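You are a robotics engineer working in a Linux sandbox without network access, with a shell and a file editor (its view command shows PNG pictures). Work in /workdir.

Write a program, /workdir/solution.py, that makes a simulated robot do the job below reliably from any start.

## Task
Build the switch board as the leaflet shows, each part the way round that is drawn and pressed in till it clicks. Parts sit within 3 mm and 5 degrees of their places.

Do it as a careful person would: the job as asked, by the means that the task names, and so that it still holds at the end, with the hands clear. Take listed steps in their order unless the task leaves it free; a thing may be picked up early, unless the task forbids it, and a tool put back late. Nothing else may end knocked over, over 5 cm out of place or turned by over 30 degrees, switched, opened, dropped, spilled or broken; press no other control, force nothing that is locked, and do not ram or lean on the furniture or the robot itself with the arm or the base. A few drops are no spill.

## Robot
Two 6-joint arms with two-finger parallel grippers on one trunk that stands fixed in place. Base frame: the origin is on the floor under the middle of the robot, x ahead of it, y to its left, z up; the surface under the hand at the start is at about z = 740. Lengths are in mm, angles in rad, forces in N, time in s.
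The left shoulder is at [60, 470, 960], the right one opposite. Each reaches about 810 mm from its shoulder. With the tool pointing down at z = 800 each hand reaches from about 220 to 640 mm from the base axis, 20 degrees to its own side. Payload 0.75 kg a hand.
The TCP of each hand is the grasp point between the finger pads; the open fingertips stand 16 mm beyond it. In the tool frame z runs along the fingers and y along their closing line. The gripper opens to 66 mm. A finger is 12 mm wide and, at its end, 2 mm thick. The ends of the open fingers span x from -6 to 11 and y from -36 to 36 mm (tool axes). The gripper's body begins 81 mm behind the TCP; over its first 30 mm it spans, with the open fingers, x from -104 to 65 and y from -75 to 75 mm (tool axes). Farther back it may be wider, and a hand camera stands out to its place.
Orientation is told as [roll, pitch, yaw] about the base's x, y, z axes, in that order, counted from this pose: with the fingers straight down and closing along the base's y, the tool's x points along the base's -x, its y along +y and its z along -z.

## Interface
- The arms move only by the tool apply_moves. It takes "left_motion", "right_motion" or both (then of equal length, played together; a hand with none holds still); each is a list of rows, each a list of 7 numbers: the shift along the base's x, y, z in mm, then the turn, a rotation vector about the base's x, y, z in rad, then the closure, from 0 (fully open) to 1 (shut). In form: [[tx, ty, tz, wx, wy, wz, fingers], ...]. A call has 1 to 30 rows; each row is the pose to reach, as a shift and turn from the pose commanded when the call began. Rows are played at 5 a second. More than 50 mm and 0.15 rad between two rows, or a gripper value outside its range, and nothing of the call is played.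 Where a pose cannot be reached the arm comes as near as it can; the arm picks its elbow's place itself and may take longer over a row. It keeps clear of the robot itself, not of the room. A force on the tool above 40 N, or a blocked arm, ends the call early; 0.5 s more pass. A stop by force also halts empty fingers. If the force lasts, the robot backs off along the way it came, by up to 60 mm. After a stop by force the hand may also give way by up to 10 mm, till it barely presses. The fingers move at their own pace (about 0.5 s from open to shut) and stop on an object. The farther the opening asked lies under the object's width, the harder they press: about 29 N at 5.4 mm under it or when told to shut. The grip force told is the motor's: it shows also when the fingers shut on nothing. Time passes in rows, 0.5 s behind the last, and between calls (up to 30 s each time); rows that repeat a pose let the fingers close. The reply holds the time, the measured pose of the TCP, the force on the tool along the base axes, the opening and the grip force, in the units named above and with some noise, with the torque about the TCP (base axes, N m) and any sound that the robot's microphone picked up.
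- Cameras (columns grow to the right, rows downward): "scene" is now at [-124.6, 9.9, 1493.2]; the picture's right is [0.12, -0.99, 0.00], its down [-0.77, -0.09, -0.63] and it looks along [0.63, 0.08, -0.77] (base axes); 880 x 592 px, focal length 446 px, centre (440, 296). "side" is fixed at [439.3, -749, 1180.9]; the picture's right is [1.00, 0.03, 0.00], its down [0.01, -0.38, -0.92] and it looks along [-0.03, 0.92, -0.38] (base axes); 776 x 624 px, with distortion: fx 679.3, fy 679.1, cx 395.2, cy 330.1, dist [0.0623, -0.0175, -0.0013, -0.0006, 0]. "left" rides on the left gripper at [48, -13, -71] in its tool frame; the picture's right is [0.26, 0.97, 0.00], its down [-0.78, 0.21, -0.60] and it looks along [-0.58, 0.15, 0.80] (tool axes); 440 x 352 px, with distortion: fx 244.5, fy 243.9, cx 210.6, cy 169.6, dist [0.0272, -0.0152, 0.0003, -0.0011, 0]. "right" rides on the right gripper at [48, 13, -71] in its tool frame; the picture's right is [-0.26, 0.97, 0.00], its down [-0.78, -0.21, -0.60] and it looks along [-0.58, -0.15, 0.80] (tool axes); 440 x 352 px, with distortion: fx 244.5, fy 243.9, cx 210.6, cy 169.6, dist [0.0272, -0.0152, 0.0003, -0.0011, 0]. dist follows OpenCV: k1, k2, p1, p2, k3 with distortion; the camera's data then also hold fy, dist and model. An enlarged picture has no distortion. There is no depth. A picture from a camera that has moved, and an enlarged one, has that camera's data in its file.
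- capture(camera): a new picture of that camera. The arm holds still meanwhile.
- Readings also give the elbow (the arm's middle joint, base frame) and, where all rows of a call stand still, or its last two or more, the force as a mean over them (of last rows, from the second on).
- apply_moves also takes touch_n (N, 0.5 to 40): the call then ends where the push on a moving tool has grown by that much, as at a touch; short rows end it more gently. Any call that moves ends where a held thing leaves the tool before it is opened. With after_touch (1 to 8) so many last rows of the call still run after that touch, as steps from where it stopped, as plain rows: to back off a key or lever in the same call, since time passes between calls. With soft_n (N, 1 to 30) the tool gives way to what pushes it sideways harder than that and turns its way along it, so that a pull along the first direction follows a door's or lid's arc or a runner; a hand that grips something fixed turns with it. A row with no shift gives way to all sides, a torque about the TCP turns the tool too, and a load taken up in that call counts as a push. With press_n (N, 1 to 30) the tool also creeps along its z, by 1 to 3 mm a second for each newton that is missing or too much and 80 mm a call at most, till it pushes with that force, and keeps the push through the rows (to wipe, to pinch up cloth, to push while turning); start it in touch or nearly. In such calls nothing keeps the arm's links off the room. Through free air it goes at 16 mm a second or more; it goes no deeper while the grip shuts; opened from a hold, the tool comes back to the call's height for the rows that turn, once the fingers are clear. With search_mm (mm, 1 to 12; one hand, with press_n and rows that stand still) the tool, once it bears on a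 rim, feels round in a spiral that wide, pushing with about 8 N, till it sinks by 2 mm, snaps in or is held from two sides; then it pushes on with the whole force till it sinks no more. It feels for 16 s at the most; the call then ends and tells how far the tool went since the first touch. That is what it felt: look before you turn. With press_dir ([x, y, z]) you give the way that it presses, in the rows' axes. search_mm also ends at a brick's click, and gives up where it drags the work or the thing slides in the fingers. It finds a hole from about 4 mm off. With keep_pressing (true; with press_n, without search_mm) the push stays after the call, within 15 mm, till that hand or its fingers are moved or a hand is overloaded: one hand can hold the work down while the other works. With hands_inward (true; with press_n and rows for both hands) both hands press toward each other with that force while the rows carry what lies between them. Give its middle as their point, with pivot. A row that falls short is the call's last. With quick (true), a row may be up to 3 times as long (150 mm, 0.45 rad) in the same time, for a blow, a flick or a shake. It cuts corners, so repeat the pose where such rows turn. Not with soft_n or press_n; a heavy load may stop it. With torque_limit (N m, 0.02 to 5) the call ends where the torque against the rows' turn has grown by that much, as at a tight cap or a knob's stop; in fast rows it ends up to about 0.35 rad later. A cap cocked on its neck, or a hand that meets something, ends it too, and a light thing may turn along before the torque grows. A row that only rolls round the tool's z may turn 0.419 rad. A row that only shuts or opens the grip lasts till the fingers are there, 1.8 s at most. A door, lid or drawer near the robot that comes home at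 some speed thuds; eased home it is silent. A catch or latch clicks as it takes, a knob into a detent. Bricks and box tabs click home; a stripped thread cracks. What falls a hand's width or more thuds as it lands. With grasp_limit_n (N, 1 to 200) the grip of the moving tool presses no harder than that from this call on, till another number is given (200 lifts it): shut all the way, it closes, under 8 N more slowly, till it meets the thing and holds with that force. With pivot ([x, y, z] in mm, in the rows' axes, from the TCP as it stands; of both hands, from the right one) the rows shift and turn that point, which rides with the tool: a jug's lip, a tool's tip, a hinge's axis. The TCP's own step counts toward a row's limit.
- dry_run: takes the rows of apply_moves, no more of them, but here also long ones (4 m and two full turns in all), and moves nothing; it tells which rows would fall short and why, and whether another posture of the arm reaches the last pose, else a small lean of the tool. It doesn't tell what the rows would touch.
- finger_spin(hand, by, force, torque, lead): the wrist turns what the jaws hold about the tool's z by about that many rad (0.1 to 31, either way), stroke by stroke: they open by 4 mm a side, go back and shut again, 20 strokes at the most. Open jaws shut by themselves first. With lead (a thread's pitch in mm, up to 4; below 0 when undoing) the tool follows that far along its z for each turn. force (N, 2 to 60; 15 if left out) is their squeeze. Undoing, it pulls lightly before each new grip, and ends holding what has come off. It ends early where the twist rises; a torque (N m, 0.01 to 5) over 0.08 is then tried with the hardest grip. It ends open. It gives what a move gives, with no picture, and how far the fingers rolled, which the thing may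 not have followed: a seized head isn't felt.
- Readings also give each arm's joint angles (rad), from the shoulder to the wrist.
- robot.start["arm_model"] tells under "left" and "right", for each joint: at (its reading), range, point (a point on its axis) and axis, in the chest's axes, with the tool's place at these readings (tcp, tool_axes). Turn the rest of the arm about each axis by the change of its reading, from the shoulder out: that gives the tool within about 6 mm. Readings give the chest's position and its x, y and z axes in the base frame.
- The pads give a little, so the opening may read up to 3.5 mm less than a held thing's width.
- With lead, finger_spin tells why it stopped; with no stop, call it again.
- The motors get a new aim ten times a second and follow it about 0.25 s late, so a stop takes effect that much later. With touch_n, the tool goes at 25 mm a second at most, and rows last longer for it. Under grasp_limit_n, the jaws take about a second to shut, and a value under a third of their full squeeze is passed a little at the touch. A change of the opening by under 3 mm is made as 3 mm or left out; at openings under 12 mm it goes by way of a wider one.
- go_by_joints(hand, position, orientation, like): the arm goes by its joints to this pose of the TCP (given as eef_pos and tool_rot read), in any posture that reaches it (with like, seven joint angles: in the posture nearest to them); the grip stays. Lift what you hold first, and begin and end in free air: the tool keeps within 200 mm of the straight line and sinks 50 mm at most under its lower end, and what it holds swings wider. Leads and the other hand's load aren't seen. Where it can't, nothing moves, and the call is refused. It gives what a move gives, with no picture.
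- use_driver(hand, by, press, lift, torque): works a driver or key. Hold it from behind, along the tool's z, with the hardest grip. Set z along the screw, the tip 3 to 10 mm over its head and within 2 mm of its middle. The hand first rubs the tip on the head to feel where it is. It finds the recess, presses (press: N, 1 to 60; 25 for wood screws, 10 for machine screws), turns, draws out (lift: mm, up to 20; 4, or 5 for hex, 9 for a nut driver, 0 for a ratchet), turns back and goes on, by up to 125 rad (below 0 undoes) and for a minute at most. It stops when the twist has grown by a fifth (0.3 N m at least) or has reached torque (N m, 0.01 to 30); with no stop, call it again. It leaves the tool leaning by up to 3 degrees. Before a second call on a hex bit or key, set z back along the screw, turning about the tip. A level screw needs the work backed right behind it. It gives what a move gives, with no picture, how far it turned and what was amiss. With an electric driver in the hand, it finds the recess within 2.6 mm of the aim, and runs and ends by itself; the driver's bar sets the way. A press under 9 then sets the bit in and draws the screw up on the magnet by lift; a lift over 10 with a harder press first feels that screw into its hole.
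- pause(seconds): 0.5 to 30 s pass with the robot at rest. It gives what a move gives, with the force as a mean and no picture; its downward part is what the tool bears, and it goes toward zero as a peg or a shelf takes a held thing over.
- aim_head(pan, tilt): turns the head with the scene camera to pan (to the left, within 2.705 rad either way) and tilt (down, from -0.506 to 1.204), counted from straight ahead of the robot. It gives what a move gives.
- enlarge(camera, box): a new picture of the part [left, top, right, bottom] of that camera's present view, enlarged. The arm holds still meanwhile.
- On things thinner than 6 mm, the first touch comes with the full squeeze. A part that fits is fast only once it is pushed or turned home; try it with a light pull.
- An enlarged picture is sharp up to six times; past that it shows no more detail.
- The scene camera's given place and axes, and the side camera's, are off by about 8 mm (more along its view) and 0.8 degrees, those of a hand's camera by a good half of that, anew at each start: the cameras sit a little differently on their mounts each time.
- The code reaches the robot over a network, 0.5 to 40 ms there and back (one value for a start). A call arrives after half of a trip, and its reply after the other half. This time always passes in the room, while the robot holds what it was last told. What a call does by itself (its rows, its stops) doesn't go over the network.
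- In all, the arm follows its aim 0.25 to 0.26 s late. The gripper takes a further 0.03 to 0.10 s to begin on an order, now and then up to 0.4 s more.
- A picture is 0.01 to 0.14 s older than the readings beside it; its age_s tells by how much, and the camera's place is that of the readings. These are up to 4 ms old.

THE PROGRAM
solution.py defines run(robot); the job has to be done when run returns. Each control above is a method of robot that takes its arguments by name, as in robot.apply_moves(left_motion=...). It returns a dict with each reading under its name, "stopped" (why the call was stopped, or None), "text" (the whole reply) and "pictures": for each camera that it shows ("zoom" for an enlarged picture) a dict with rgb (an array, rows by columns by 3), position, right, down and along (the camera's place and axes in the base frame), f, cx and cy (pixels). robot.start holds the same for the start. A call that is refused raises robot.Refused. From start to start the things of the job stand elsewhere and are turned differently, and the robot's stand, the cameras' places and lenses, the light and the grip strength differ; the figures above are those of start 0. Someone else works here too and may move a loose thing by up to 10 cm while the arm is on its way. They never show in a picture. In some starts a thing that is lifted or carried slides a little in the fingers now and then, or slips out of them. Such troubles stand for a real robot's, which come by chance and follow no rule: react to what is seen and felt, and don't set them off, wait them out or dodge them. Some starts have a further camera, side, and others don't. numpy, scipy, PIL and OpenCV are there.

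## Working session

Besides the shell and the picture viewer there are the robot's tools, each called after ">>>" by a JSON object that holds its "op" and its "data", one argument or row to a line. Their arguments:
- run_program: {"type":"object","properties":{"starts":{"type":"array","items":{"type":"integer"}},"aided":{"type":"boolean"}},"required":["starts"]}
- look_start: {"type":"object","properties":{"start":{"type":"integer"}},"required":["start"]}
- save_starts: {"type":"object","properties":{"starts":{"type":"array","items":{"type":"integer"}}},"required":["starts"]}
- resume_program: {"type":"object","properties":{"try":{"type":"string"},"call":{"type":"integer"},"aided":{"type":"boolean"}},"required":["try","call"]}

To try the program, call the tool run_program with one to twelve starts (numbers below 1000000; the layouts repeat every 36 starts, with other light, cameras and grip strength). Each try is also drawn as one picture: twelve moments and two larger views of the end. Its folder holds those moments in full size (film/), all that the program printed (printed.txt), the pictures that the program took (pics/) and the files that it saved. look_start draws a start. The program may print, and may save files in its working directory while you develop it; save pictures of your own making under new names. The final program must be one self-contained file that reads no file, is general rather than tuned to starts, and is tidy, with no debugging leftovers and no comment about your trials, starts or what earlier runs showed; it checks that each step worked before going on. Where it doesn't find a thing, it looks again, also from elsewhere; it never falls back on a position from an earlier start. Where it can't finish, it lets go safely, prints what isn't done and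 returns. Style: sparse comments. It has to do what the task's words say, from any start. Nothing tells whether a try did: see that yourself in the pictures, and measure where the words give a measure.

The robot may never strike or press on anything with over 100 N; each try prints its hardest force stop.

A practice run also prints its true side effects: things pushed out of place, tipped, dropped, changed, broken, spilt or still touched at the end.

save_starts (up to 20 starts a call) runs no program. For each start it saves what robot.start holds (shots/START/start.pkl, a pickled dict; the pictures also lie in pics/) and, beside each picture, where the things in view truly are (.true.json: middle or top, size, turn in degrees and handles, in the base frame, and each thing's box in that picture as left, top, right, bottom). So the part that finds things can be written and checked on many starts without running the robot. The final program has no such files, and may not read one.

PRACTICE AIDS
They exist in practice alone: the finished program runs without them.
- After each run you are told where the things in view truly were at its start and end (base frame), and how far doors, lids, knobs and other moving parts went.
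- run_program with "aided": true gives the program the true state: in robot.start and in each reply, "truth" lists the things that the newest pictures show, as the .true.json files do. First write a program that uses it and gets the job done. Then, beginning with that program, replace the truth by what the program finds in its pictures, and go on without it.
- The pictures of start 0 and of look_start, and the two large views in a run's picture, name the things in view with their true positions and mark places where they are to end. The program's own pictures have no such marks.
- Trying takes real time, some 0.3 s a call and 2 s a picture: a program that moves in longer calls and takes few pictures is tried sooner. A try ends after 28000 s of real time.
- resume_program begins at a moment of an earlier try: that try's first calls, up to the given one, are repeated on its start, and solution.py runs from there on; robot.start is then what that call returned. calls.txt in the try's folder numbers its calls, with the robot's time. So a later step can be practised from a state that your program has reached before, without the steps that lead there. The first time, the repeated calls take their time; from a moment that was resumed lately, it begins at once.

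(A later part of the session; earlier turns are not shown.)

>>> {"op": "run_program", "data": {
  "starts": [151,152,153,154,155,156,157,158,159,160,161,162]
}}

```text
start 151: the program ran to its end; ended at 1536 s after 1074 calls; force stops 0; side effects: none; picture: runs/041_start151/film.png
truly, at the start (base frame, mm): neutral link middle [326.0, -371.0, 751.0], turned -24.0 degrees; earth link middle [285.0, -119.0, 751.0], turned 116.0 degrees; grid frame middle [565.0, 44.0, 758.0], turned -85.0 degrees; three-pin outlet middle [371.0, -193.0, 754.0], turned -118.0 degrees; three-pin outlet middle [295.0, -440.0, 754.0], turned -88.0 degrees; fan regulator middle [327.0, 50.0, 759.0], turned 110.0 degrees; light switch middle [400.0, 29.0, 756.0], turned 16.0 degrees; light switch middle [338.0, -599.0, 756.0], turned 165.0 degrees; light switch middle [281.0, 230.0, 756.0], turned 18.0 degrees; light switch middle [313.0, -262.0, 756.0], turned 58.0 degrees; light switch middle [397.0, -654.0, 756.0], turned 98.0 degrees; light switch middle [297.0, -510.0, 756.0], turned -9.0 degrees; fuse base middle [667.0, -302.0, 754.0], turned 21.0 degrees; neon indicator middle [399.0, 97.0, 754.0], turned -168.0 degrees; bell push middle [383.0, -424.0, 756.0], turned -83.0 degrees; aerial outlet middle [394.0, -87.0, 757.0], turned 124.0 degrees
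truly, at the end (base frame, mm): neutral link middle [505.0, -215.0, 761.0], turned -90.0 degrees; earth link middle [505.0, -305.0, 761.0], turned 90.0 degrees; grid frame middle [505.0, -260.0, 797.0], turned -90.0 degrees; three-pin outlet middle [550.0, -260.0, 793.0], turned -90.0 degrees; three-pin outlet middle [550.0, -192.0, 793.0], turned -90.0 degrees; fan regulator middle [460.0, -260.0, 798.0], turned -90.0 degrees; light switch middle [460.0, -181.0, 795.0], turned -91.0 degrees; light switch middle [551.0, -294.0, 795.0], turned 90.0 degrees; light switch middle [461.0, -339.0, 795.0], turned -90.0 degrees; light switch middle [550.0, -226.0, 795.0], turned -90.0 degrees; light switch middle [460.0, -204.0, 795.0], turned -90.0 degrees; light switch middle [461.0, -294.0, 795.0], turned 90.0 degrees; fuse base middle [551.0, -316.0, 793.0], turned 90.0 degrees; neon indicator middle [551.0, -339.0, 793.0], turned -90.0 degrees; bell push middle [460.0, -226.0, 795.0], turned -90.0 degrees; aerial outlet middle [461.0, -316.0, 795.0], turned 90.0 degrees
the neutral link is not where it was
All parts have clicked in.

start 152: the program ran to its end; ended at 1629 s after 1131 calls; force stops 0; side effects: none; picture: runs/041_start152/film.png
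truly, at the start (base frame, mm): neutral link middle [347.0, 290.0, 751.0], turned 134.0 degrees; earth link middle [411.0, 420.0, 751.0], turned -178.0 degrees; grid frame middle [634.0, 543.0, 758.0], turned 170.0 degrees; three-pin outlet middle [498.0, 356.0, 754.0], turned -132.0 degrees; three-pin outlet middle [354.0, -226.0, 754.0], turned 94.0 degrees; fan regulator middle [391.0, 657.0, 759.0], turned -20.0 degrees; light switch middle [399.0, 371.0, 756.0], turned -74.0 degrees; light switch middle [442.0, 197.0, 756.0], turned 11.0 degrees; light switch middle [363.0, 221.0, 756.0], turned 99.0 degrees; light switch middle [443.0, -55.0, 756.0], turned -70.0 degrees; light switch middle [353.0, -3.0, 756.0], turned 111.0 degrees; light switch middle [368.0, 108.0, 756.0], turned 32.0 degrees; fuse base middle [402.0, 495.0, 754.0], turned 85.0 degrees; neon indicator middle [433.0, 281.0, 754.0], turned 98.0 degrees; bell push middle [426.0, -112.0, 756.0], turned 36.0 degrees; aerial outlet middle [333.0, 357.0, 757.0], turned -58.0 degrees
truly, at the end (base frame, mm): neutral link middle [555.0, 235.0, 761.0], turned -90.0 degrees; earth link middle [555.0, 145.0, 761.0], turned -90.0 degrees; grid frame middle [555.0, 190.0, 797.0], turned -90.0 degrees; three-pin outlet middle [600.0, 190.0, 793.0], turned -90.0 degrees; three-pin outlet middle [600.0, 257.0, 793.0], turned -90.0 degrees; fan regulator middle [510.0, 190.0, 798.0], turned 90.0 degrees; light switch middle [510.0, 269.0, 795.0], turned -90.0 degrees; light switch middle [510.0, 156.0, 795.0], turned -90.0 degrees; light switch middle [600.0, 224.0, 795.0], turned -90.0 degrees; light switch middle [510.0, 111.0, 795.0], turned -90.0 degrees; light switch middle [600.0, 156.0, 795.0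], turned 90.0 degrees; light switch middle [510.0, 246.0, 795.0], turned 90.0 degrees; fuse base middle [600.0, 134.0, 793.0], turned 90.0 degrees; neon indicator middle [600.0, 111.0, 793.0], turned 90.0 degrees; bell push middle [510.0, 224.0, 795.0], turned -90.0 degrees; aerial outlet middle [510.0, 134.0, 795.0], turned 90.0 degrees
stopped in row 4 (right hand): the held thing left the tool; the commanded pose is now the measured one
All parts have clicked in.

start 153: the program ran to its end; ended at 1570 s after 1090 calls; force stops 0; side effects: none; picture: runs/041_start153/film.png
truly, at the start (base frame, mm): neutral link middle [391.0, -112.0, 751.0], turned 15.0 degrees; earth link middle [419.0, 448.0, 751.0], turned 83.0 degrees; grid frame middle [530.0, 425.0, 758.0], turned -90.0 degrees; three-pin outlet middle [327.0, 420.0, 754.0], turned 108.0 degrees; three-pin outlet middle [319.0, -235.0, 754.0], turned -36.0 degrees; fan regulator middle [308.0, 316.0, 759.0], turned 120.0 degrees; light switch middle [363.0, 502.0, 756.0], turned 162.0 degrees; light switch middle [282.0, 97.0, 756.0], turned -11.0 degrees; light switch middle [581.0, 286.0, 756.0], turned -96.0 degrees; light switch middle [309.0, -40.0, 756.0], turned -111.0 degrees; light switch middle [295.0, -168.0, 756.0], turned -107.0 degrees; light switch middle [352.0, 48.0, 756.0], turned 75.0 degrees; fuse base middle [501.0, 278.0, 754.0], turned -132.0 degrees; neon indicator middle [389.0, 294.0, 754.0], turned 88.0 degrees; bell push middle [397.0, -161.0, 756.0], turned -105.0 degrees; aerial outlet middle [392.0, -48.0, 757.0], turned 144.0 degrees
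truly, at the end (base frame, mm): neutral link middle [504.0, 185.0, 761.0], turned 90.0 degrees; earth link middle [505.0, 95.0, 761.0], turned -90.0 degrees; grid frame middle [505.0, 140.0, 797.0], turned -90.0 degrees; three-pin outlet middle [550.0, 140.0, 793.0], turned -90.0 degrees; three-pin outlet middle [549.0, 207.0, 793.0], turned -90.0 degrees; fan regulator middle [460.0, 140.0, 798.0], turned -90.0 degrees; light switch middle [550.0, 106.0, 795.0], turned -90.0 degrees; light switch middle [459.0, 218.0, 795.0], turned -90.0 degrees; light switch middle [459.0, 196.0, 795.0], turned -90.0 degrees; light switch middle [549.0, 174.0, 795.0], turned -90.0 degrees; light switch middle [460.0, 61.0, 795.0], turned 90.0 degrees; light switch middle [460.0, 106.0, 795.0], turned 90.0 degrees; fuse base middle [550.0, 84.0, 793.0], turned -90.0 degrees; neon indicator middle [550.0, 61.0, 793.0], turned -90.0 degrees; bell push middle [459.0, 173.0, 795.0], turned 90.0 degrees; aerial outlet middle [460.0, 83.0, 795.0], turned 90.0 degrees
All parts have clicked in.

start 154: the program ran to its end; ended at 2009 s after 1273 calls; force stops 1, the hardest at 40 N; side effects: none; picture: runs/041_start154/film.png
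truly, at the start (base frame, mm): neutral link middle [399.0, -162.0, 751.0], turned 83.0 degrees; earth link middle [444.0, -94.0, 751.0], turned 79.0 degrees; grid frame middle [577.0, 430.0, 756.0], turned -178.0 degrees; three-pin outlet middle [680.0, 190.0, 754.0], turned -95.0 degrees; three-pin outlet middle [479.0, -182.0, 754.0], turned -107.0 degrees; fan regulator middle [408.0, 350.0, 759.0], turned -140.0 degrees; light switch middle [585.0, 210.0, 756.0], turned -24.0 degrees; light switch middle [425.0, 176.0, 756.0], turned 90.0 degrees; light switch middle [463.0, -3.0, 756.0], turned -24.0 degrees; light switch middle [486.0, 208.0, 756.0], turned 55.0 degrees; light switch middle [501.0, -265.0, 756.0], turned -162.0 degrees; light switch middle [414.0, -349.0, 756.0], turned 150.0 degrees; fuse base middle [386.0, -17.0, 754.0], turned -18.0 degrees; neon indicator middle [415.0, 232.0, 754.0], turned 8.0 degrees; bell push middle [399.0, -265.0, 756.0], turned -120.0 degrees; aerial outlet middle [387.0, -82.0, 757.0], turned 81.0 degrees
truly, at the end (base frame, mm): neutral link middle [606.0, 85.0, 761.0], turned -90.0 degrees; earth link middle [606.0, -5.0, 761.0], turned 90.0 degrees; grid frame middle [606.0, 40.0, 797.0], turned -90.0 degrees; three-pin outlet middle [651.0, 40.0, 793.0], turned -90.0 degrees; three-pin outlet middle [650.0, 107.0, 793.0], turned -90.0 degrees; fan regulator middle [561.0, 39.0, 798.0], turned 90.0 degrees; light switch middle [561.0, -39.0, 795.0], turned -90.0 degrees; light switch middle [650.0, 73.0, 795.0], turned 90.0 degrees; light switch middle [560.0, 118.0, 795.0], turned -90.0 degrees; light switch middle [560.0, 96.0, 795.0], turned -90.0 degrees; light switch middle [656.0, 6.0, 806.0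], turned -90.0 degrees; light switch middle [561.0, 6.0, 795.0], turned -90.0 degrees; fuse base middle [385.0, -17.0, 754.0], turned -18.0 degrees; neon indicator middle [415.0, 232.0, 754.0], turned 8.0 degrees; bell push middle [399.0, -265.0, 756.0], turned -120.0 degrees; aerial outlet middle [387.0, -82.0, 757.0], turned 81.0 degrees
the earth link has shifted too far in the fingers
the place is out of reach with this grip
the switch is not where it was
the switch is not where it was
the switch is not where it was
the switch is not where it was
no grip takes the switch to its place
the switch is not where it was
the fingers missed the switch
the switch is not where it was
the switch is not where it was
the switch is not where it was
the switch is not where it was
the switch is not where it was
the switch is not where it was
the switch is not where it was
the switch is not where it was
the switch is not where it was
the switch is not where it was
Not done, still to be fitted: switch, fuse base, neon, aerial outlet, bell push, fuse carrier, knob, cover

start 155: the program ran to its end; ended at 1442 s after 1009 calls; force stops 0; side effects: none; picture: runs/041_start155/film.png
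truly, at the start (base frame, mm): neutral link middle [367.0, -129.0, 751.0], turned 71.0 degrees; earth link middle [288.0, 179.0, 751.0], turned 16.0 degrees; grid frame middle [597.0, 504.0, 758.0], turned 161.0 degrees; three-pin outlet middle [310.0, 232.0, 754.0], turned -93.0 degrees; three-pin outlet middle [294.0, -38.0, 754.0], turned -96.0 degrees; fan regulator middle [442.0, 311.0, 759.0], turned 132.0 degrees; light switch middle [306.0, 323.0, 756.0], turned 101.0 degrees; light switch middle [386.0, 161.0, 756.0], turned 49.0 degrees; light switch middle [378.0, 42.0, 756.0], turned 174.0 degrees; light switch middle [306.0, 24.0, 756.0], turned 93.0 degrees; light switch middle [292.0, -238.0, 756.0], turned -29.0 degrees; light switch middle [303.0, -176.0, 756.0], turned 67.0 degrees; fuse base middle [299.0, 100.0, 754.0], turned -74.0 degrees; neon indicator middle [556.0, 299.0, 754.0], turned 26.0 degrees; bell push middle [391.0, -50.0, 756.0], turned 117.0 degrees; aerial outlet middle [313.0, 373.0, 757.0], turned 61.0 degrees
truly, at the end (base frame, mm): neutral link middle [505.0, 184.0, 761.0], turned 90.0 degrees; earth link middle [505.0, 94.0, 761.0], turned -90.0 degrees; grid frame middle [505.0, 139.0, 797.0], turned -90.0 degrees; three-pin outlet middle [550.0, 207.0, 793.0], turned -90.0 degrees; three-pin outlet middle [550.0, 140.0, 793.0], turned -90.0 degrees; fan regulator middle [460.0, 139.0, 798.0], turned -90.0 degrees; light switch middle [460.0, 195.0, 795.0], turned -90.0 degrees; light switch middle [459.0, 218.0, 795.0], turned -89.0 degrees; light switch middle [550.0, 173.0, 795.0], turned -90.0 degrees; light switch middle [550.0, 106.0, 795.0], turned 90.0 degrees; light switch middle [460.0, 105.0, 795.0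], turned -90.0 degrees; light switch middle [460.0, 60.0, 795.0], turned -90.0 degrees; fuse base middle [550.0, 83.0, 793.0], turned 90.0 degrees; neon indicator middle [550.0, 61.0, 793.0], turned 90.0 degrees; bell push middle [460.0, 173.0, 795.0], turned 90.0 degrees; aerial outlet middle [460.0, 83.0, 795.0], turned 91.0 degrees
the knob is not where it was
All parts have clicked in.

start 156: the program ran to its end; ended at 1859 s after 1250 calls; force stops 0; side effects: none; picture: runs/041_start156/film.png
truly, at the start (base frame, mm): neutral link middle [614.0, -102.0, 751.0], turned 149.0 degrees; earth link middle [370.0, 28.0, 751.0], turned 83.0 degrees; grid frame middle [614.0, 308.0, 758.0], turned -90.0 degrees; three-pin outlet middle [330.0, 149.0, 754.0], turned -90.0 degrees; three-pin outlet middle [324.0, -338.0, 754.0], turned 125.0 degrees; fan regulator middle [365.0, 293.0, 759.0], turned 124.0 degrees; light switch middle [483.0, 227.0, 756.0], turned 24.0 degrees; light switch middle [406.0, -136.0, 756.0], turned 86.0 degrees; light switch middle [335.0, 210.0, 756.0], turned -92.0 degrees; light switch middle [332.0, 94.0, 756.0], turned 96.0 degrees; light switch middle [346.0, -48.0, 756.0], turned 55.0 degrees; light switch middle [451.0, -259.0, 756.0], turned 167.0 degrees; fuse base middle [415.0, -52.0, 754.0], turned 2.0 degrees; neon indicator middle [338.0, 365.0, 754.0], turned -147.0 degrees; bell push middle [384.0, -205.0, 756.0], turned -16.0 degrees; aerial outlet middle [412.0, 128.0, 757.0], turned 105.0 degrees
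truly, at the end (base frame, mm): neutral link middle [555.0, 85.0, 761.0], turned 90.0 degrees; earth link middle [555.0, -5.0, 761.0], turned 90.0 degrees; grid frame middle [555.0, 40.0, 797.0], turned -90.0 degrees; three-pin outlet middle [600.0, 40.0, 793.0], turned -90.0 degrees; three-pin outlet middle [599.0, 107.0, 793.0], turned -90.0 degrees; fan regulator middle [510.0, 40.0, 798.0], turned -90.0 degrees; light switch middle [600.0, 6.0, 795.0], turned 90.0 degrees; light switch middle [510.0, -39.0, 795.0], turned -90.0 degrees; light switch middle [509.0, 118.0, 795.0], turned 90.0 degrees; light switch middle [600.0, 73.0, 795.0], turned -90.0 degrees; light switch middle [509.0, 96.0, 795.0], turned 90.0 degrees; light switch middle [510.0, 6.0, 794.0], turned -90.0 degrees; fuse base middle [600.0, -17.0, 793.0], turned -90.0 degrees; neon indicator middle [600.0, -39.0, 793.0], turned 90.0 degrees; bell push middle [510.0, 73.0, 795.0], turned -90.0 degrees; aerial outlet middle [510.0, -17.0, 795.0], turned 90.0 degrees
the regulator is not where it was
All parts have clicked in.

start 157: the program ran to its end; ended at 2563 s after 1811 calls; force stops 0; side effects: none; picture: runs/041_start157/film.png
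truly, at the start (base frame, mm): neutral link middle [384.0, -323.0, 751.0], turned -89.0 degrees; earth link middle [459.0, 159.0, 751.0], turned 31.0 degrees; grid frame middle [630.0, 325.0, 758.0], turned -90.0 degrees; three-pin outlet middle [387.0, 85.0, 754.0], turned -122.0 degrees; three-pin outlet middle [405.0, -157.0, 754.0], turned -147.0 degrees; fan regulator middle [451.0, -23.0, 759.0], turned 104.0 degrees; light switch middle [582.0, 492.0, 756.0], turned -131.0 degrees; light switch middle [599.0, 174.0, 756.0], turned 117.0 degrees; light switch middle [508.0, 386.0, 756.0], turned -95.0 degrees; light switch middle [497.0, -168.0, 756.0], turned 47.0 degrees; light switch middle [466.0, -93.0, 756.0], turned -75.0 degrees; light switch middle [401.0, -240.0, 756.0], turned -157.0 degrees; fuse base middle [367.0, -24.0, 754.0], turned -118.0 degrees; neon indicator middle [478.0, 248.0, 754.0], turned -32.0 degrees; bell push middle [476.0, -244.0, 756.0], turned -171.0 degrees; aerial outlet middle [390.0, 255.0, 757.0], turned 51.0 degrees
truly, at the end (base frame, mm): neutral link middle [605.0, 86.0, 761.0], turned 90.0 degrees; earth link middle [605.0, -4.0, 761.0], turned 90.0 degrees; grid frame middle [605.0, 41.0, 797.0], turned -90.0 degrees; three-pin outlet middle [650.0, 41.0, 793.0], turned -91.0 degrees; three-pin outlet middle [650.0, 108.0, 793.0], turned -90.0 degrees; fan regulator middle [560.0, 40.0, 798.0], turned 90.0 degrees; light switch middle [650.0, 74.0, 795.0], turned -90.0 degrees; light switch middle [560.0, 119.0, 795.0], turned 90.0 degrees; light switch middle [560.0, 97.0, 795.0], turned 90.0 degrees; light switch middle [560.0, 7.0, 794.0], turned 90.0 degrees; light switch middle [560.0, -38.0, 795.0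], turned -90.0 degrees; light switch middle [650.0, 7.0, 795.0], turned -90.0 degrees; fuse base middle [650.0, -16.0, 793.0], turned -89.0 degrees; neon indicator middle [650.0, -38.0, 793.0], turned 91.0 degrees; bell push middle [560.0, 74.0, 795.0], turned -90.0 degrees; aerial outlet middle [560.0, -16.0, 795.0], turned -90.0 degrees
the neutral link has shifted too far in the fingers
stopped in row 5 (left hand): the held thing left the tool; the commanded pose is now the measured one
the earth link has left the fingers
the fingers did not get round the earth link
the fuse carrier does not go in
All parts have clicked in.

start 158: the program ran to its end; ended at 2184 s after 1493 calls; force stops 0; side effects: none; picture: runs/041_start158/film.png
truly, at the start (base frame, mm): neutral link middle [427.0, -25.0, 751.0], turned -77.0 degrees; earth link middle [442.0, 370.0, 751.0], turned 146.0 degrees; grid frame middle [629.0, 366.0, 758.0], turned 100.0 degrees; three-pin outlet middle [452.0, 133.0, 754.0], turned 43.0 degrees; three-pin outlet middle [439.0, -110.0, 754.0], turned -79.0 degrees; fan regulator middle [466.0, 259.0, 759.0], turned -19.0 degrees; light switch middle [488.0, 430.0, 756.0], turned 163.0 degrees; light switch middle [378.0, 140.0, 756.0], turned 8.0 degrees; light switch middle [402.0, 213.0, 756.0], turned 158.0 degrees; light switch middle [384.0, 4.0, 756.0], turned -176.0 degrees; light switch middle [397.0, -263.0, 756.0], turned -164.0 degrees; light switch middle [472.0, -171.0, 756.0], turned 60.0 degrees; fuse base middle [462.0, 47.0, 754.0], turned -156.0 degrees; neon indicator middle [430.0, 530.0, 754.0], turned -80.0 degrees; bell push middle [408.0, -162.0, 756.0], turned -89.0 degrees; aerial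 outlet middle [496.0, -54.0, 757.0], turned 90.0 degrees
truly, at the end (base frame, mm): neutral link middle [606.0, 135.0, 761.0], turned 90.0 degrees; earth link middle [606.0, 45.0, 761.0], turned 90.0 degrees; grid frame middle [606.0, 90.0, 797.0], turned -90.0 degrees; three-pin outlet middle [650.0, 158.0, 793.0], turned -90.0 degrees; three-pin outlet middle [651.0, 91.0, 793.0], turned -90.0 degrees; fan regulator middle [561.0, 90.0, 798.0], turned -90.0 degrees; light switch middle [651.0, 57.0, 795.0], turned 90.0 degrees; light switch middle [560.0, 169.0, 795.0], turned 90.0 degrees; light switch middle [650.0, 124.0, 795.0], turned 90.0 degrees; light switch middle [560.0, 146.0, 795.0], turned -90.0 degrees; light switch middle [561.0, 56.0, 795.0], turned -90.0 degrees; light switch middle [561.0, 11.0, 795.0], turned 90.0 degrees; fuse base middle [651.0, 34.0, 793.0], turned -90.0 degrees; neon indicator middle [651.0, 12.0, 793.0], turned 90.0 degrees; bell push middle [560.0, 124.0, 795.0], turned 90.0 degrees; aerial outlet middle [561.0, 34.0, 795.0], turned 90.0 degrees
the earth link has shifted too far in the fingers
the fuse carrier does not go in
All parts have clicked in.

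start 159: the program ran to its end; ended at 1336 s after 970 calls; force stops 0; side effects: none; picture: runs/041_start159/film.png
truly, at the start (base frame, mm): neutral link middle [308.0, -2.0, 751.0], turned 30.0 degrees; earth link middle [299.0, 346.0, 751.0], turned 39.0 degrees; grid frame middle [530.0, 475.0, 758.0], turned -90.0 degrees; three-pin outlet middle [374.0, 339.0, 754.0], turned -13.0 degrees; three-pin outlet middle [299.0, 246.0, 754.0], turned 132.0 degrees; fan regulator middle [362.0, 517.0, 759.0], turned -174.0 degrees; light switch middle [301.0, 523.0, 756.0], turned 25.0 degrees; light switch middle [387.0, 1.0, 756.0], turned 172.0 degrees; light switch middle [458.0, 334.0, 756.0], turned 143.0 degrees; light switch middle [319.0, -137.0, 756.0], turned 28.0 degrees; light switch middle [273.0, 70.0, 756.0], turned 168.0 degrees; light switch middle [390.0, -71.0, 756.0], turned -50.0 degrees; fuse base middle [308.0, 130.0, 754.0], turned -80.0 degrees; neon indicator middle [359.0, 619.0, 754.0], turned 75.0 degrees; bell push middle [386.0, 138.0, 756.0], turned 35.0 degrees; aerial outlet middle [377.0, 220.0, 757.0], turned -30.0 degrees
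truly, at the end (base frame, mm): neutral link middle [505.0, 235.0, 761.0], turned 90.0 degrees; earth link middle [505.0, 145.0, 761.0], turned 90.0 degrees; grid frame middle [505.0, 190.0, 797.0], turned -90.0 degrees; three-pin outlet middle [550.0, 190.0, 793.0], turned -90.0 degrees; three-pin outlet middle [550.0, 258.0, 793.0], turned -90.0 degrees; fan regulator middle [460.0, 190.0, 798.0], turned -90.0 degrees; light switch middle [460.0, 156.0, 795.0], turned -90.0 degrees; light switch middle [550.0, 156.0, 795.0], turned -89.0 degrees; light switch middle [550.0, 224.0, 795.0], turned -90.0 degrees; light switch middle [460.0, 111.0, 795.0], turned 90.0 degrees; light switch middle [460.0, 246.0, 795.0], turned 90.0 degrees; light switch middle [460.0, 269.0, 795.0], turned 90.0 degrees; fuse base middle [550.0, 134.0, 793.0], turned 90.0 degrees; neon indicator middle [550.0, 111.0, 793.0], turned -90.0 degrees; bell push middle [460.0, 224.0, 795.0], turned -90.0 degrees; aerial outlet middle [460.0, 134.0, 795.0], turned 90.0 degrees
the bell push is not where it was
All parts have clicked in.

start 160: the program ran to its end; ended at 1914 s after 1369 calls; force stops 0; side effects: none; picture: runs/041_start160/film.png
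truly, at the start (base frame, mm): neutral link middle [385.0, -92.0, 751.0], turned -48.0 degrees; earth link middle [496.0, 231.0, 751.0], turned -50.0 degrees; grid frame middle [530.0, 375.0, 758.0], turned -90.0 degrees; three-pin outlet middle [307.0, 131.0, 754.0], turned 59.0 degrees; three-pin outlet middle [344.0, -14.0, 754.0], turned -16.0 degrees; fan regulator middle [397.0, 435.0, 759.0], turned -84.0 degrees; light switch middle [395.0, 330.0, 756.0], turned -104.0 degrees; light switch middle [287.0, 58.0, 756.0], turned -53.0 degrees; light switch middle [319.0, 246.0, 756.0], turned 78.0 degrees; light switch middle [286.0, 293.0, 756.0], turned 82.0 degrees; light switch middle [441.0, -50.0, 756.0], turned -166.0 degrees; light switch middle [323.0, -311.0, 756.0], turned -157.0 degrees; fuse base middle [398.0, 262.0, 754.0], turned 35.0 degrees; neon indicator middle [290.0, 463.0, 754.0], turned 60.0 degrees; bell push middle [362.0, -200.0, 756.0], turned 13.0 degrees; aerial outlet middle [562.0, 231.0, 757.0], turned -121.0 degrees
truly, at the end (base frame, mm): neutral link middle [504.0, 135.0, 761.0], turned -89.0 degrees; earth link middle [504.0, 45.0, 761.0], turned -90.0 degrees; grid frame middle [504.0, 90.0, 797.0], turned -90.0 degrees; three-pin outlet middle [549.0, 90.0, 793.0], turned -90.0 degrees; three-pin outlet middle [549.0, 158.0, 793.0], turned -90.0 degrees; fan regulator middle [459.0, 90.0, 798.0], turned 90.0 degrees; light switch middle [549.0, 57.0, 795.0], turned 91.0 degrees; light switch middle [549.0, 124.0, 795.0], turned 90.0 degrees; light switch middle [459.0, 146.0, 795.0], turned 90.0 degrees; light switch middle [459.0, 169.0, 795.0], turned -90.0 degrees; light switch middle [460.0, 11.0, 795.0],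 turned 90.0 degrees; light switch middle [459.0, 56.0, 795.0], turned 90.0 degrees; fuse base middle [550.0, 34.0, 793.0], turned 91.0 degrees; neon indicator middle [550.0, 12.0, 793.0], turned -90.0 degrees; bell push middle [459.0, 124.0, 795.0], turned -90.0 degrees; aerial outlet middle [460.0, 34.0, 795.0], turned -90.0 degrees
no hand can press the regulator
All parts have clicked in.

start 161: the program ran to its end; ended at 1560 s after 1071 calls; force stops 0; side effects: none; picture: runs/041_start161/film.png
truly, at the start (base frame, mm): neutral link middle [403.0, -86.0, 751.0], turned -80.0 degrees; earth link middle [345.0, -77.0, 751.0], turned 161.0 degrees; grid frame middle [528.0, 355.0, 758.0], turned -88.0 degrees; three-pin outlet middle [310.0, 199.0, 754.0], turned -90.0 degrees; three-pin outlet middle [314.0, -290.0, 754.0], turned 174.0 degrees; fan regulator middle [334.0, 416.0, 759.0], turned -1.0 degrees; light switch middle [405.0, 478.0, 756.0], turned 2.0 degrees; light switch middle [276.0, 257.0, 756.0], turned -5.0 degrees; light switch middle [379.0, 208.0, 756.0], turned -70.0 degrees; light switch middle [292.0, -200.0, 756.0], turned 46.0 degrees; light switch middle [313.0, 89.0, 756.0], turned 140.0 degrees; light switch middle [299.0, -126.0, 756.0], turned -108.0 degrees; fuse base middle [305.0, -8.0, 754.0], turned -102.0 degrees; neon indicator middle [370.0, 318.0, 754.0], turned -74.0 degrees; bell push middle [380.0, -203.0, 756.0], turned -140.0 degrees; aerial outlet middle [301.0, 148.0, 757.0], turned 99.0 degrees
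truly, at the end (base frame, mm): neutral link middle [505.0, 135.0, 761.0], turned -90.0 degrees; earth link middle [505.0, 45.0, 761.0], turned 90.0 degrees; grid frame middle [505.0, 90.0, 797.0], turned -90.0 degrees; three-pin outlet middle [550.0, 90.0, 793.0], turned -90.0 degrees; three-pin outlet middle [549.0, 158.0, 793.0], turned -90.0 degrees; fan regulator middle [460.0, 90.0, 798.0], turned -90.0 degrees; light switch middle [550.0, 57.0, 795.0], turned -90.0 degrees; light switch middle [459.0, 169.0, 795.0], turned -90.0 degrees; light switch middle [460.0, 147.0, 795.0], turned 90.0 degrees; light switch middle [460.0, 12.0, 795.0], turned 90.0 degrees; light switch middle [550.0, 124.0, 795.0], turned 90.0 degrees; light switch middle [460.0, 57.0, 795.0], turned -90.0 degrees; fuse base middle [550.0, 34.0, 793.0], turned -90.0 degrees; neon indicator middle [550.0, 12.0, 793.0], turned 90.0 degrees; bell push middle [460.0, 124.0, 795.0], turned -90.0 degrees; aerial outlet middle [460.0, 34.0, 795.0], turned -90.0 degrees
the switch is not where it was
All parts have clicked in.

start 162: the program ran to its end; ended at 1588 s after 1072 calls; force stops 0; side effects: none; picture: runs/041_start162/film.png
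truly, at the start (base frame, mm): neutral link middle [323.0, 61.0, 751.0], turned 131.0 degrees; earth link middle [661.0, 303.0, 751.0], turned -27.0 degrees; grid frame middle [612.0, 441.0, 758.0], turned -92.0 degrees; three-pin outlet middle [400.0, 88.0, 754.0], turned -120.0 degrees; three-pin outlet middle [366.0, -48.0, 754.0], turned 87.0 degrees; fan regulator middle [499.0, 297.0, 759.0], turned 180.0 degrees; light switch middle [424.0, 190.0, 756.0], turned 162.0 degrees; light switch middle [330.0, 124.0, 756.0], turned -77.0 degrees; light switch middle [371.0, 462.0, 756.0], turned -35.0 degrees; light switch middle [538.0, -7.0, 756.0], turned 80.0 degrees; light switch middle [445.0, -251.0, 756.0], turned -162.0 degrees; light switch middle [373.0, -179.0, 756.0], turned -119.0 degrees; fuse base middle [363.0, 204.0, 754.0], turned -149.0 degrees; neon indicator middle [419.0, 351.0, 754.0], turned -174.0 degrees; bell push middle [436.0, -24.0, 756.0], turned 73.0 degrees; aerial outlet middle [412.0, 269.0, 757.0], turned -124.0 degrees
truly, at the end (base frame, mm): neutral link middle [554.0, 185.0, 761.0], turned 90.0 degrees; earth link middle [554.0, 95.0, 761.0], turned -90.0 degrees; grid frame middle [554.0, 140.0, 797.0], turned -90.0 degrees; three-pin outlet middle [599.0, 140.0, 793.0], turned -90.0 degrees; three-pin outlet middle [599.0, 208.0, 793.0], turned -90.0 degrees; fan regulator middle [509.0, 140.0, 798.0], turned 90.0 degrees; light switch middle [599.0, 174.0, 795.0], turned 90.0 degrees; light switch middle [599.0, 107.0, 795.0], turned 90.0 degrees; light switch middle [509.0, 197.0, 795.0], turned 90.0 degrees; light switch middle [509.0, 219.0, 795.0], turned 90.0 degrees; light switch middle [510.0, 62.0, 795.0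], turned -90.0 degrees; light switch middle [509.0, 107.0, 795.0], turned -90.0 degrees; fuse base middle [599.0, 84.0, 793.0], turned 90.0 degrees; neon indicator middle [600.0, 62.0, 793.0], turned 90.0 degrees; bell push middle [509.0, 174.0, 795.0], turned 90.0 degrees; aerial outlet middle [509.0, 84.0, 795.0], turned 90.0 degrees
All parts have clicked in.
```

```bash
cd /workdir && cmp solution.py tmp/final_041.py && echo same && wc solution.py && ls runs | grep 041 && ls runs/041_start154 && cat runs/041_start154/printed.txt | tail -60
```

```text
same
  2097  13221 106849 solution.py
041_start151
041_start152
041_start153
041_start154
041_start155
041_start156
041_start157
041_start158
041_start159
041_start160
041_start161
041_start162
calls.txt
film
film.png
pics
printed.txt
solution.py
the earth link has shifted too far in the fingers
the place is out of reach with this grip
the switch is not where it was
the switch is not where it was
the switch is not where it was
the switch is not where it was
no grip takes the switch to its place
the switch is not where it was
the fingers missed the switch
the switch is not where it was
the switch is not where it was
the switch is not where it was
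the switch is not where it was
the switch is not where it was
the switch is not where it was
the switch is not where it was
the switch is not where it was
the switch is not where it was
the switch is not where it was
Not done, still to be fitted: switch, fuse base, neon, aerial outlet, bell push, fuse carrier, knob, cover
```

View /workdir/runs/041_start154/film.png

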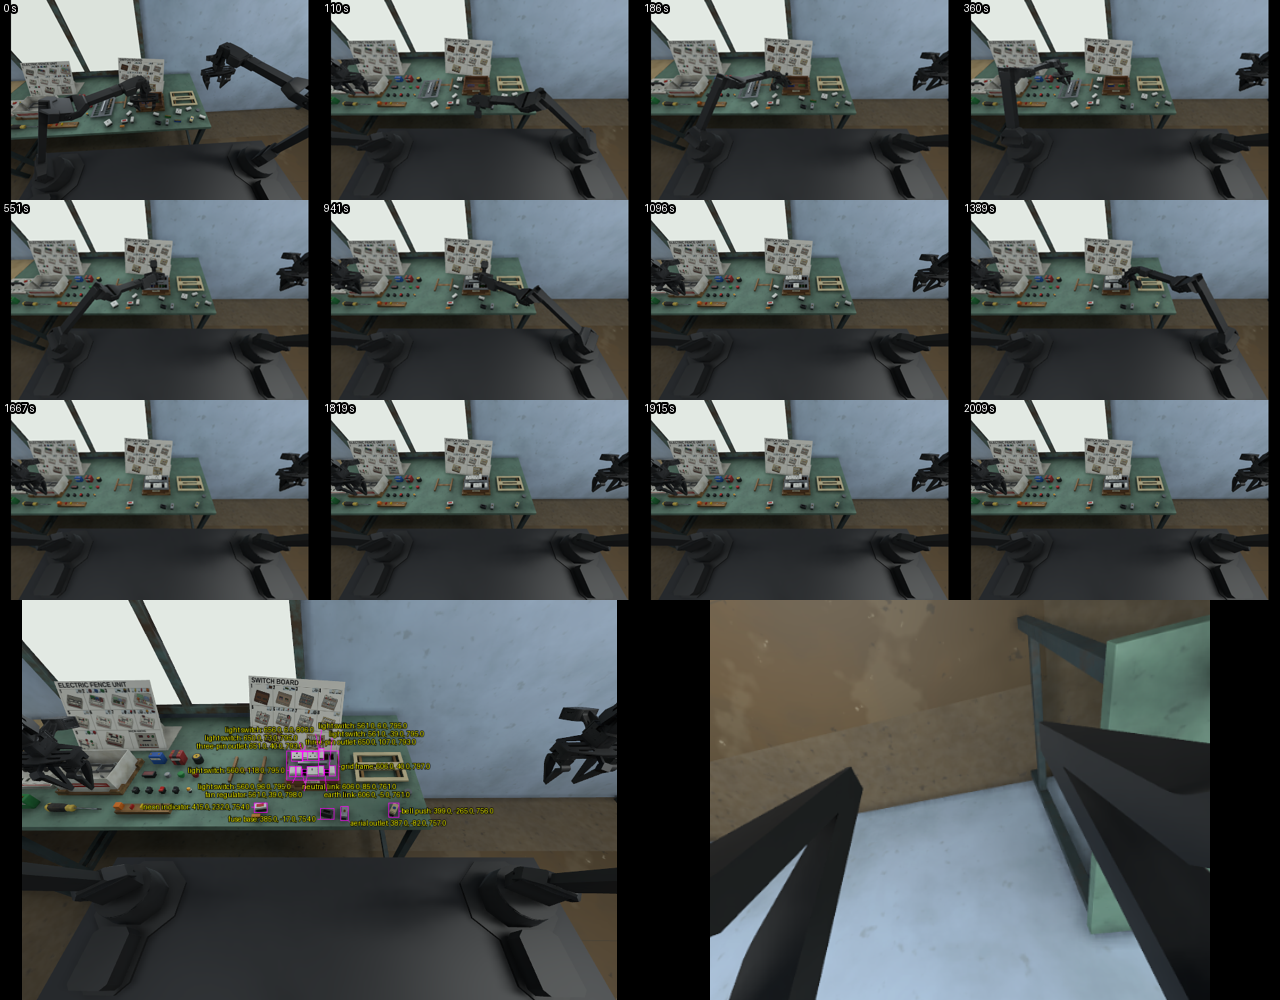

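```bash
cd /workdir && wc -l runs/041_start154/calls.txt && cat an82.py && ls runs/041_start154/pics | wc -l && ls runs/041_start154/pics | tail -80 | tr '\n' ' ' && grep -n -i "click\|thud\|stop" runs/041_start154/calls.txt | cut -c1-260 | tail -40
```

```text
1273 runs/041_start154/calls.txt
import sys,glob,os,cv2,numpy as np,re
run=sys.argv[1]; n=int(sys.argv[2]); skip=int(sys.argv[3]) if sys.argv[3:] else 0
fs=sorted(glob.glob(f'runs/{run}/pics/*.png'),key=lambda f:int(os.path.basename(f).split('_')[0]))
print([os.path.basename(f).split('_')[0] for f in fs[-70:]])
times={int(l.split()[0]):l.split()[1] for l in open(f'runs/{run}/calls.txt')}
fs=fs[len(fs)-n-skip:len(fs)-skip]
ims=[]
for f in fs:
    im=cv2.resize(cv2.imread(f),(330,264)); k=int(os.path.basename(f).split('_')[0])
    cv2.putText(im,f'{k} t{times.get(k)}',(4,16),0,.5,(0,255,255),1); ims.append(im)
while len(ims)%5: ims.append(ims[0]*0)
cv2.imwrite('tmp/m.png',np.vstack([np.hstack(ims[i:i+5]) for i in range(0,len(ims),5)]))
722
818_zoom.json 818_zoom.png 820_zoom.json 820_zoom.png 823_scene.json 823_scene.png 824_zoom.json 824_zoom.png 825_zoom.json 825_zoom.png 826_zoom.json 826_zoom.png 827_zoom.json 827_zoom.png 828_zoom.json 828_zoom.png 829_zoom.json 829_zoom.png 830_zoom.json 830_zoom.png 831_zoom.json 831_zoom.png 833_zoom.json 833_zoom.png 836_scene.json 836_scene.png 837_zoom.json 837_zoom.png 838_zoom.json 838_zoom.png 839_zoom.json 839_zoom.png 840_zoom.json 840_zoom.png 841_zoom.json 841_zoom.png 842_zoom.json 842_zoom.png 843_zoom.json 843_zoom.png 844_zoom.json 844_zoom.png 846_zoom.json 846_zoom.png 856_zoom.json 856_zoom.png 857_zoom.json 857_zoom.png 859_zoom.json 859_zoom.png 875_zoom.json 875_zoom.png 879_zoom.json 879_zoom.png 898_zoom.json 898_zoom.png 907_zoom.json 907_zoom.png 908_zoom.json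 908_zoom.png 910_zoom.json 910_zoom.png 924_zoom.json 924_zoom.png 928_zoom.json 928_zoom.png 948_zoom.json 948_zoom.png 958_zoom.json 958_zoom.png 959_zoom.json 959_zoom.png 961_zoom.json 961_zoom.png 973_zoom.json 973_zoom.png 978_zoom.json 978_zoom.png 997_zoom.json 997_zoom.png 
```

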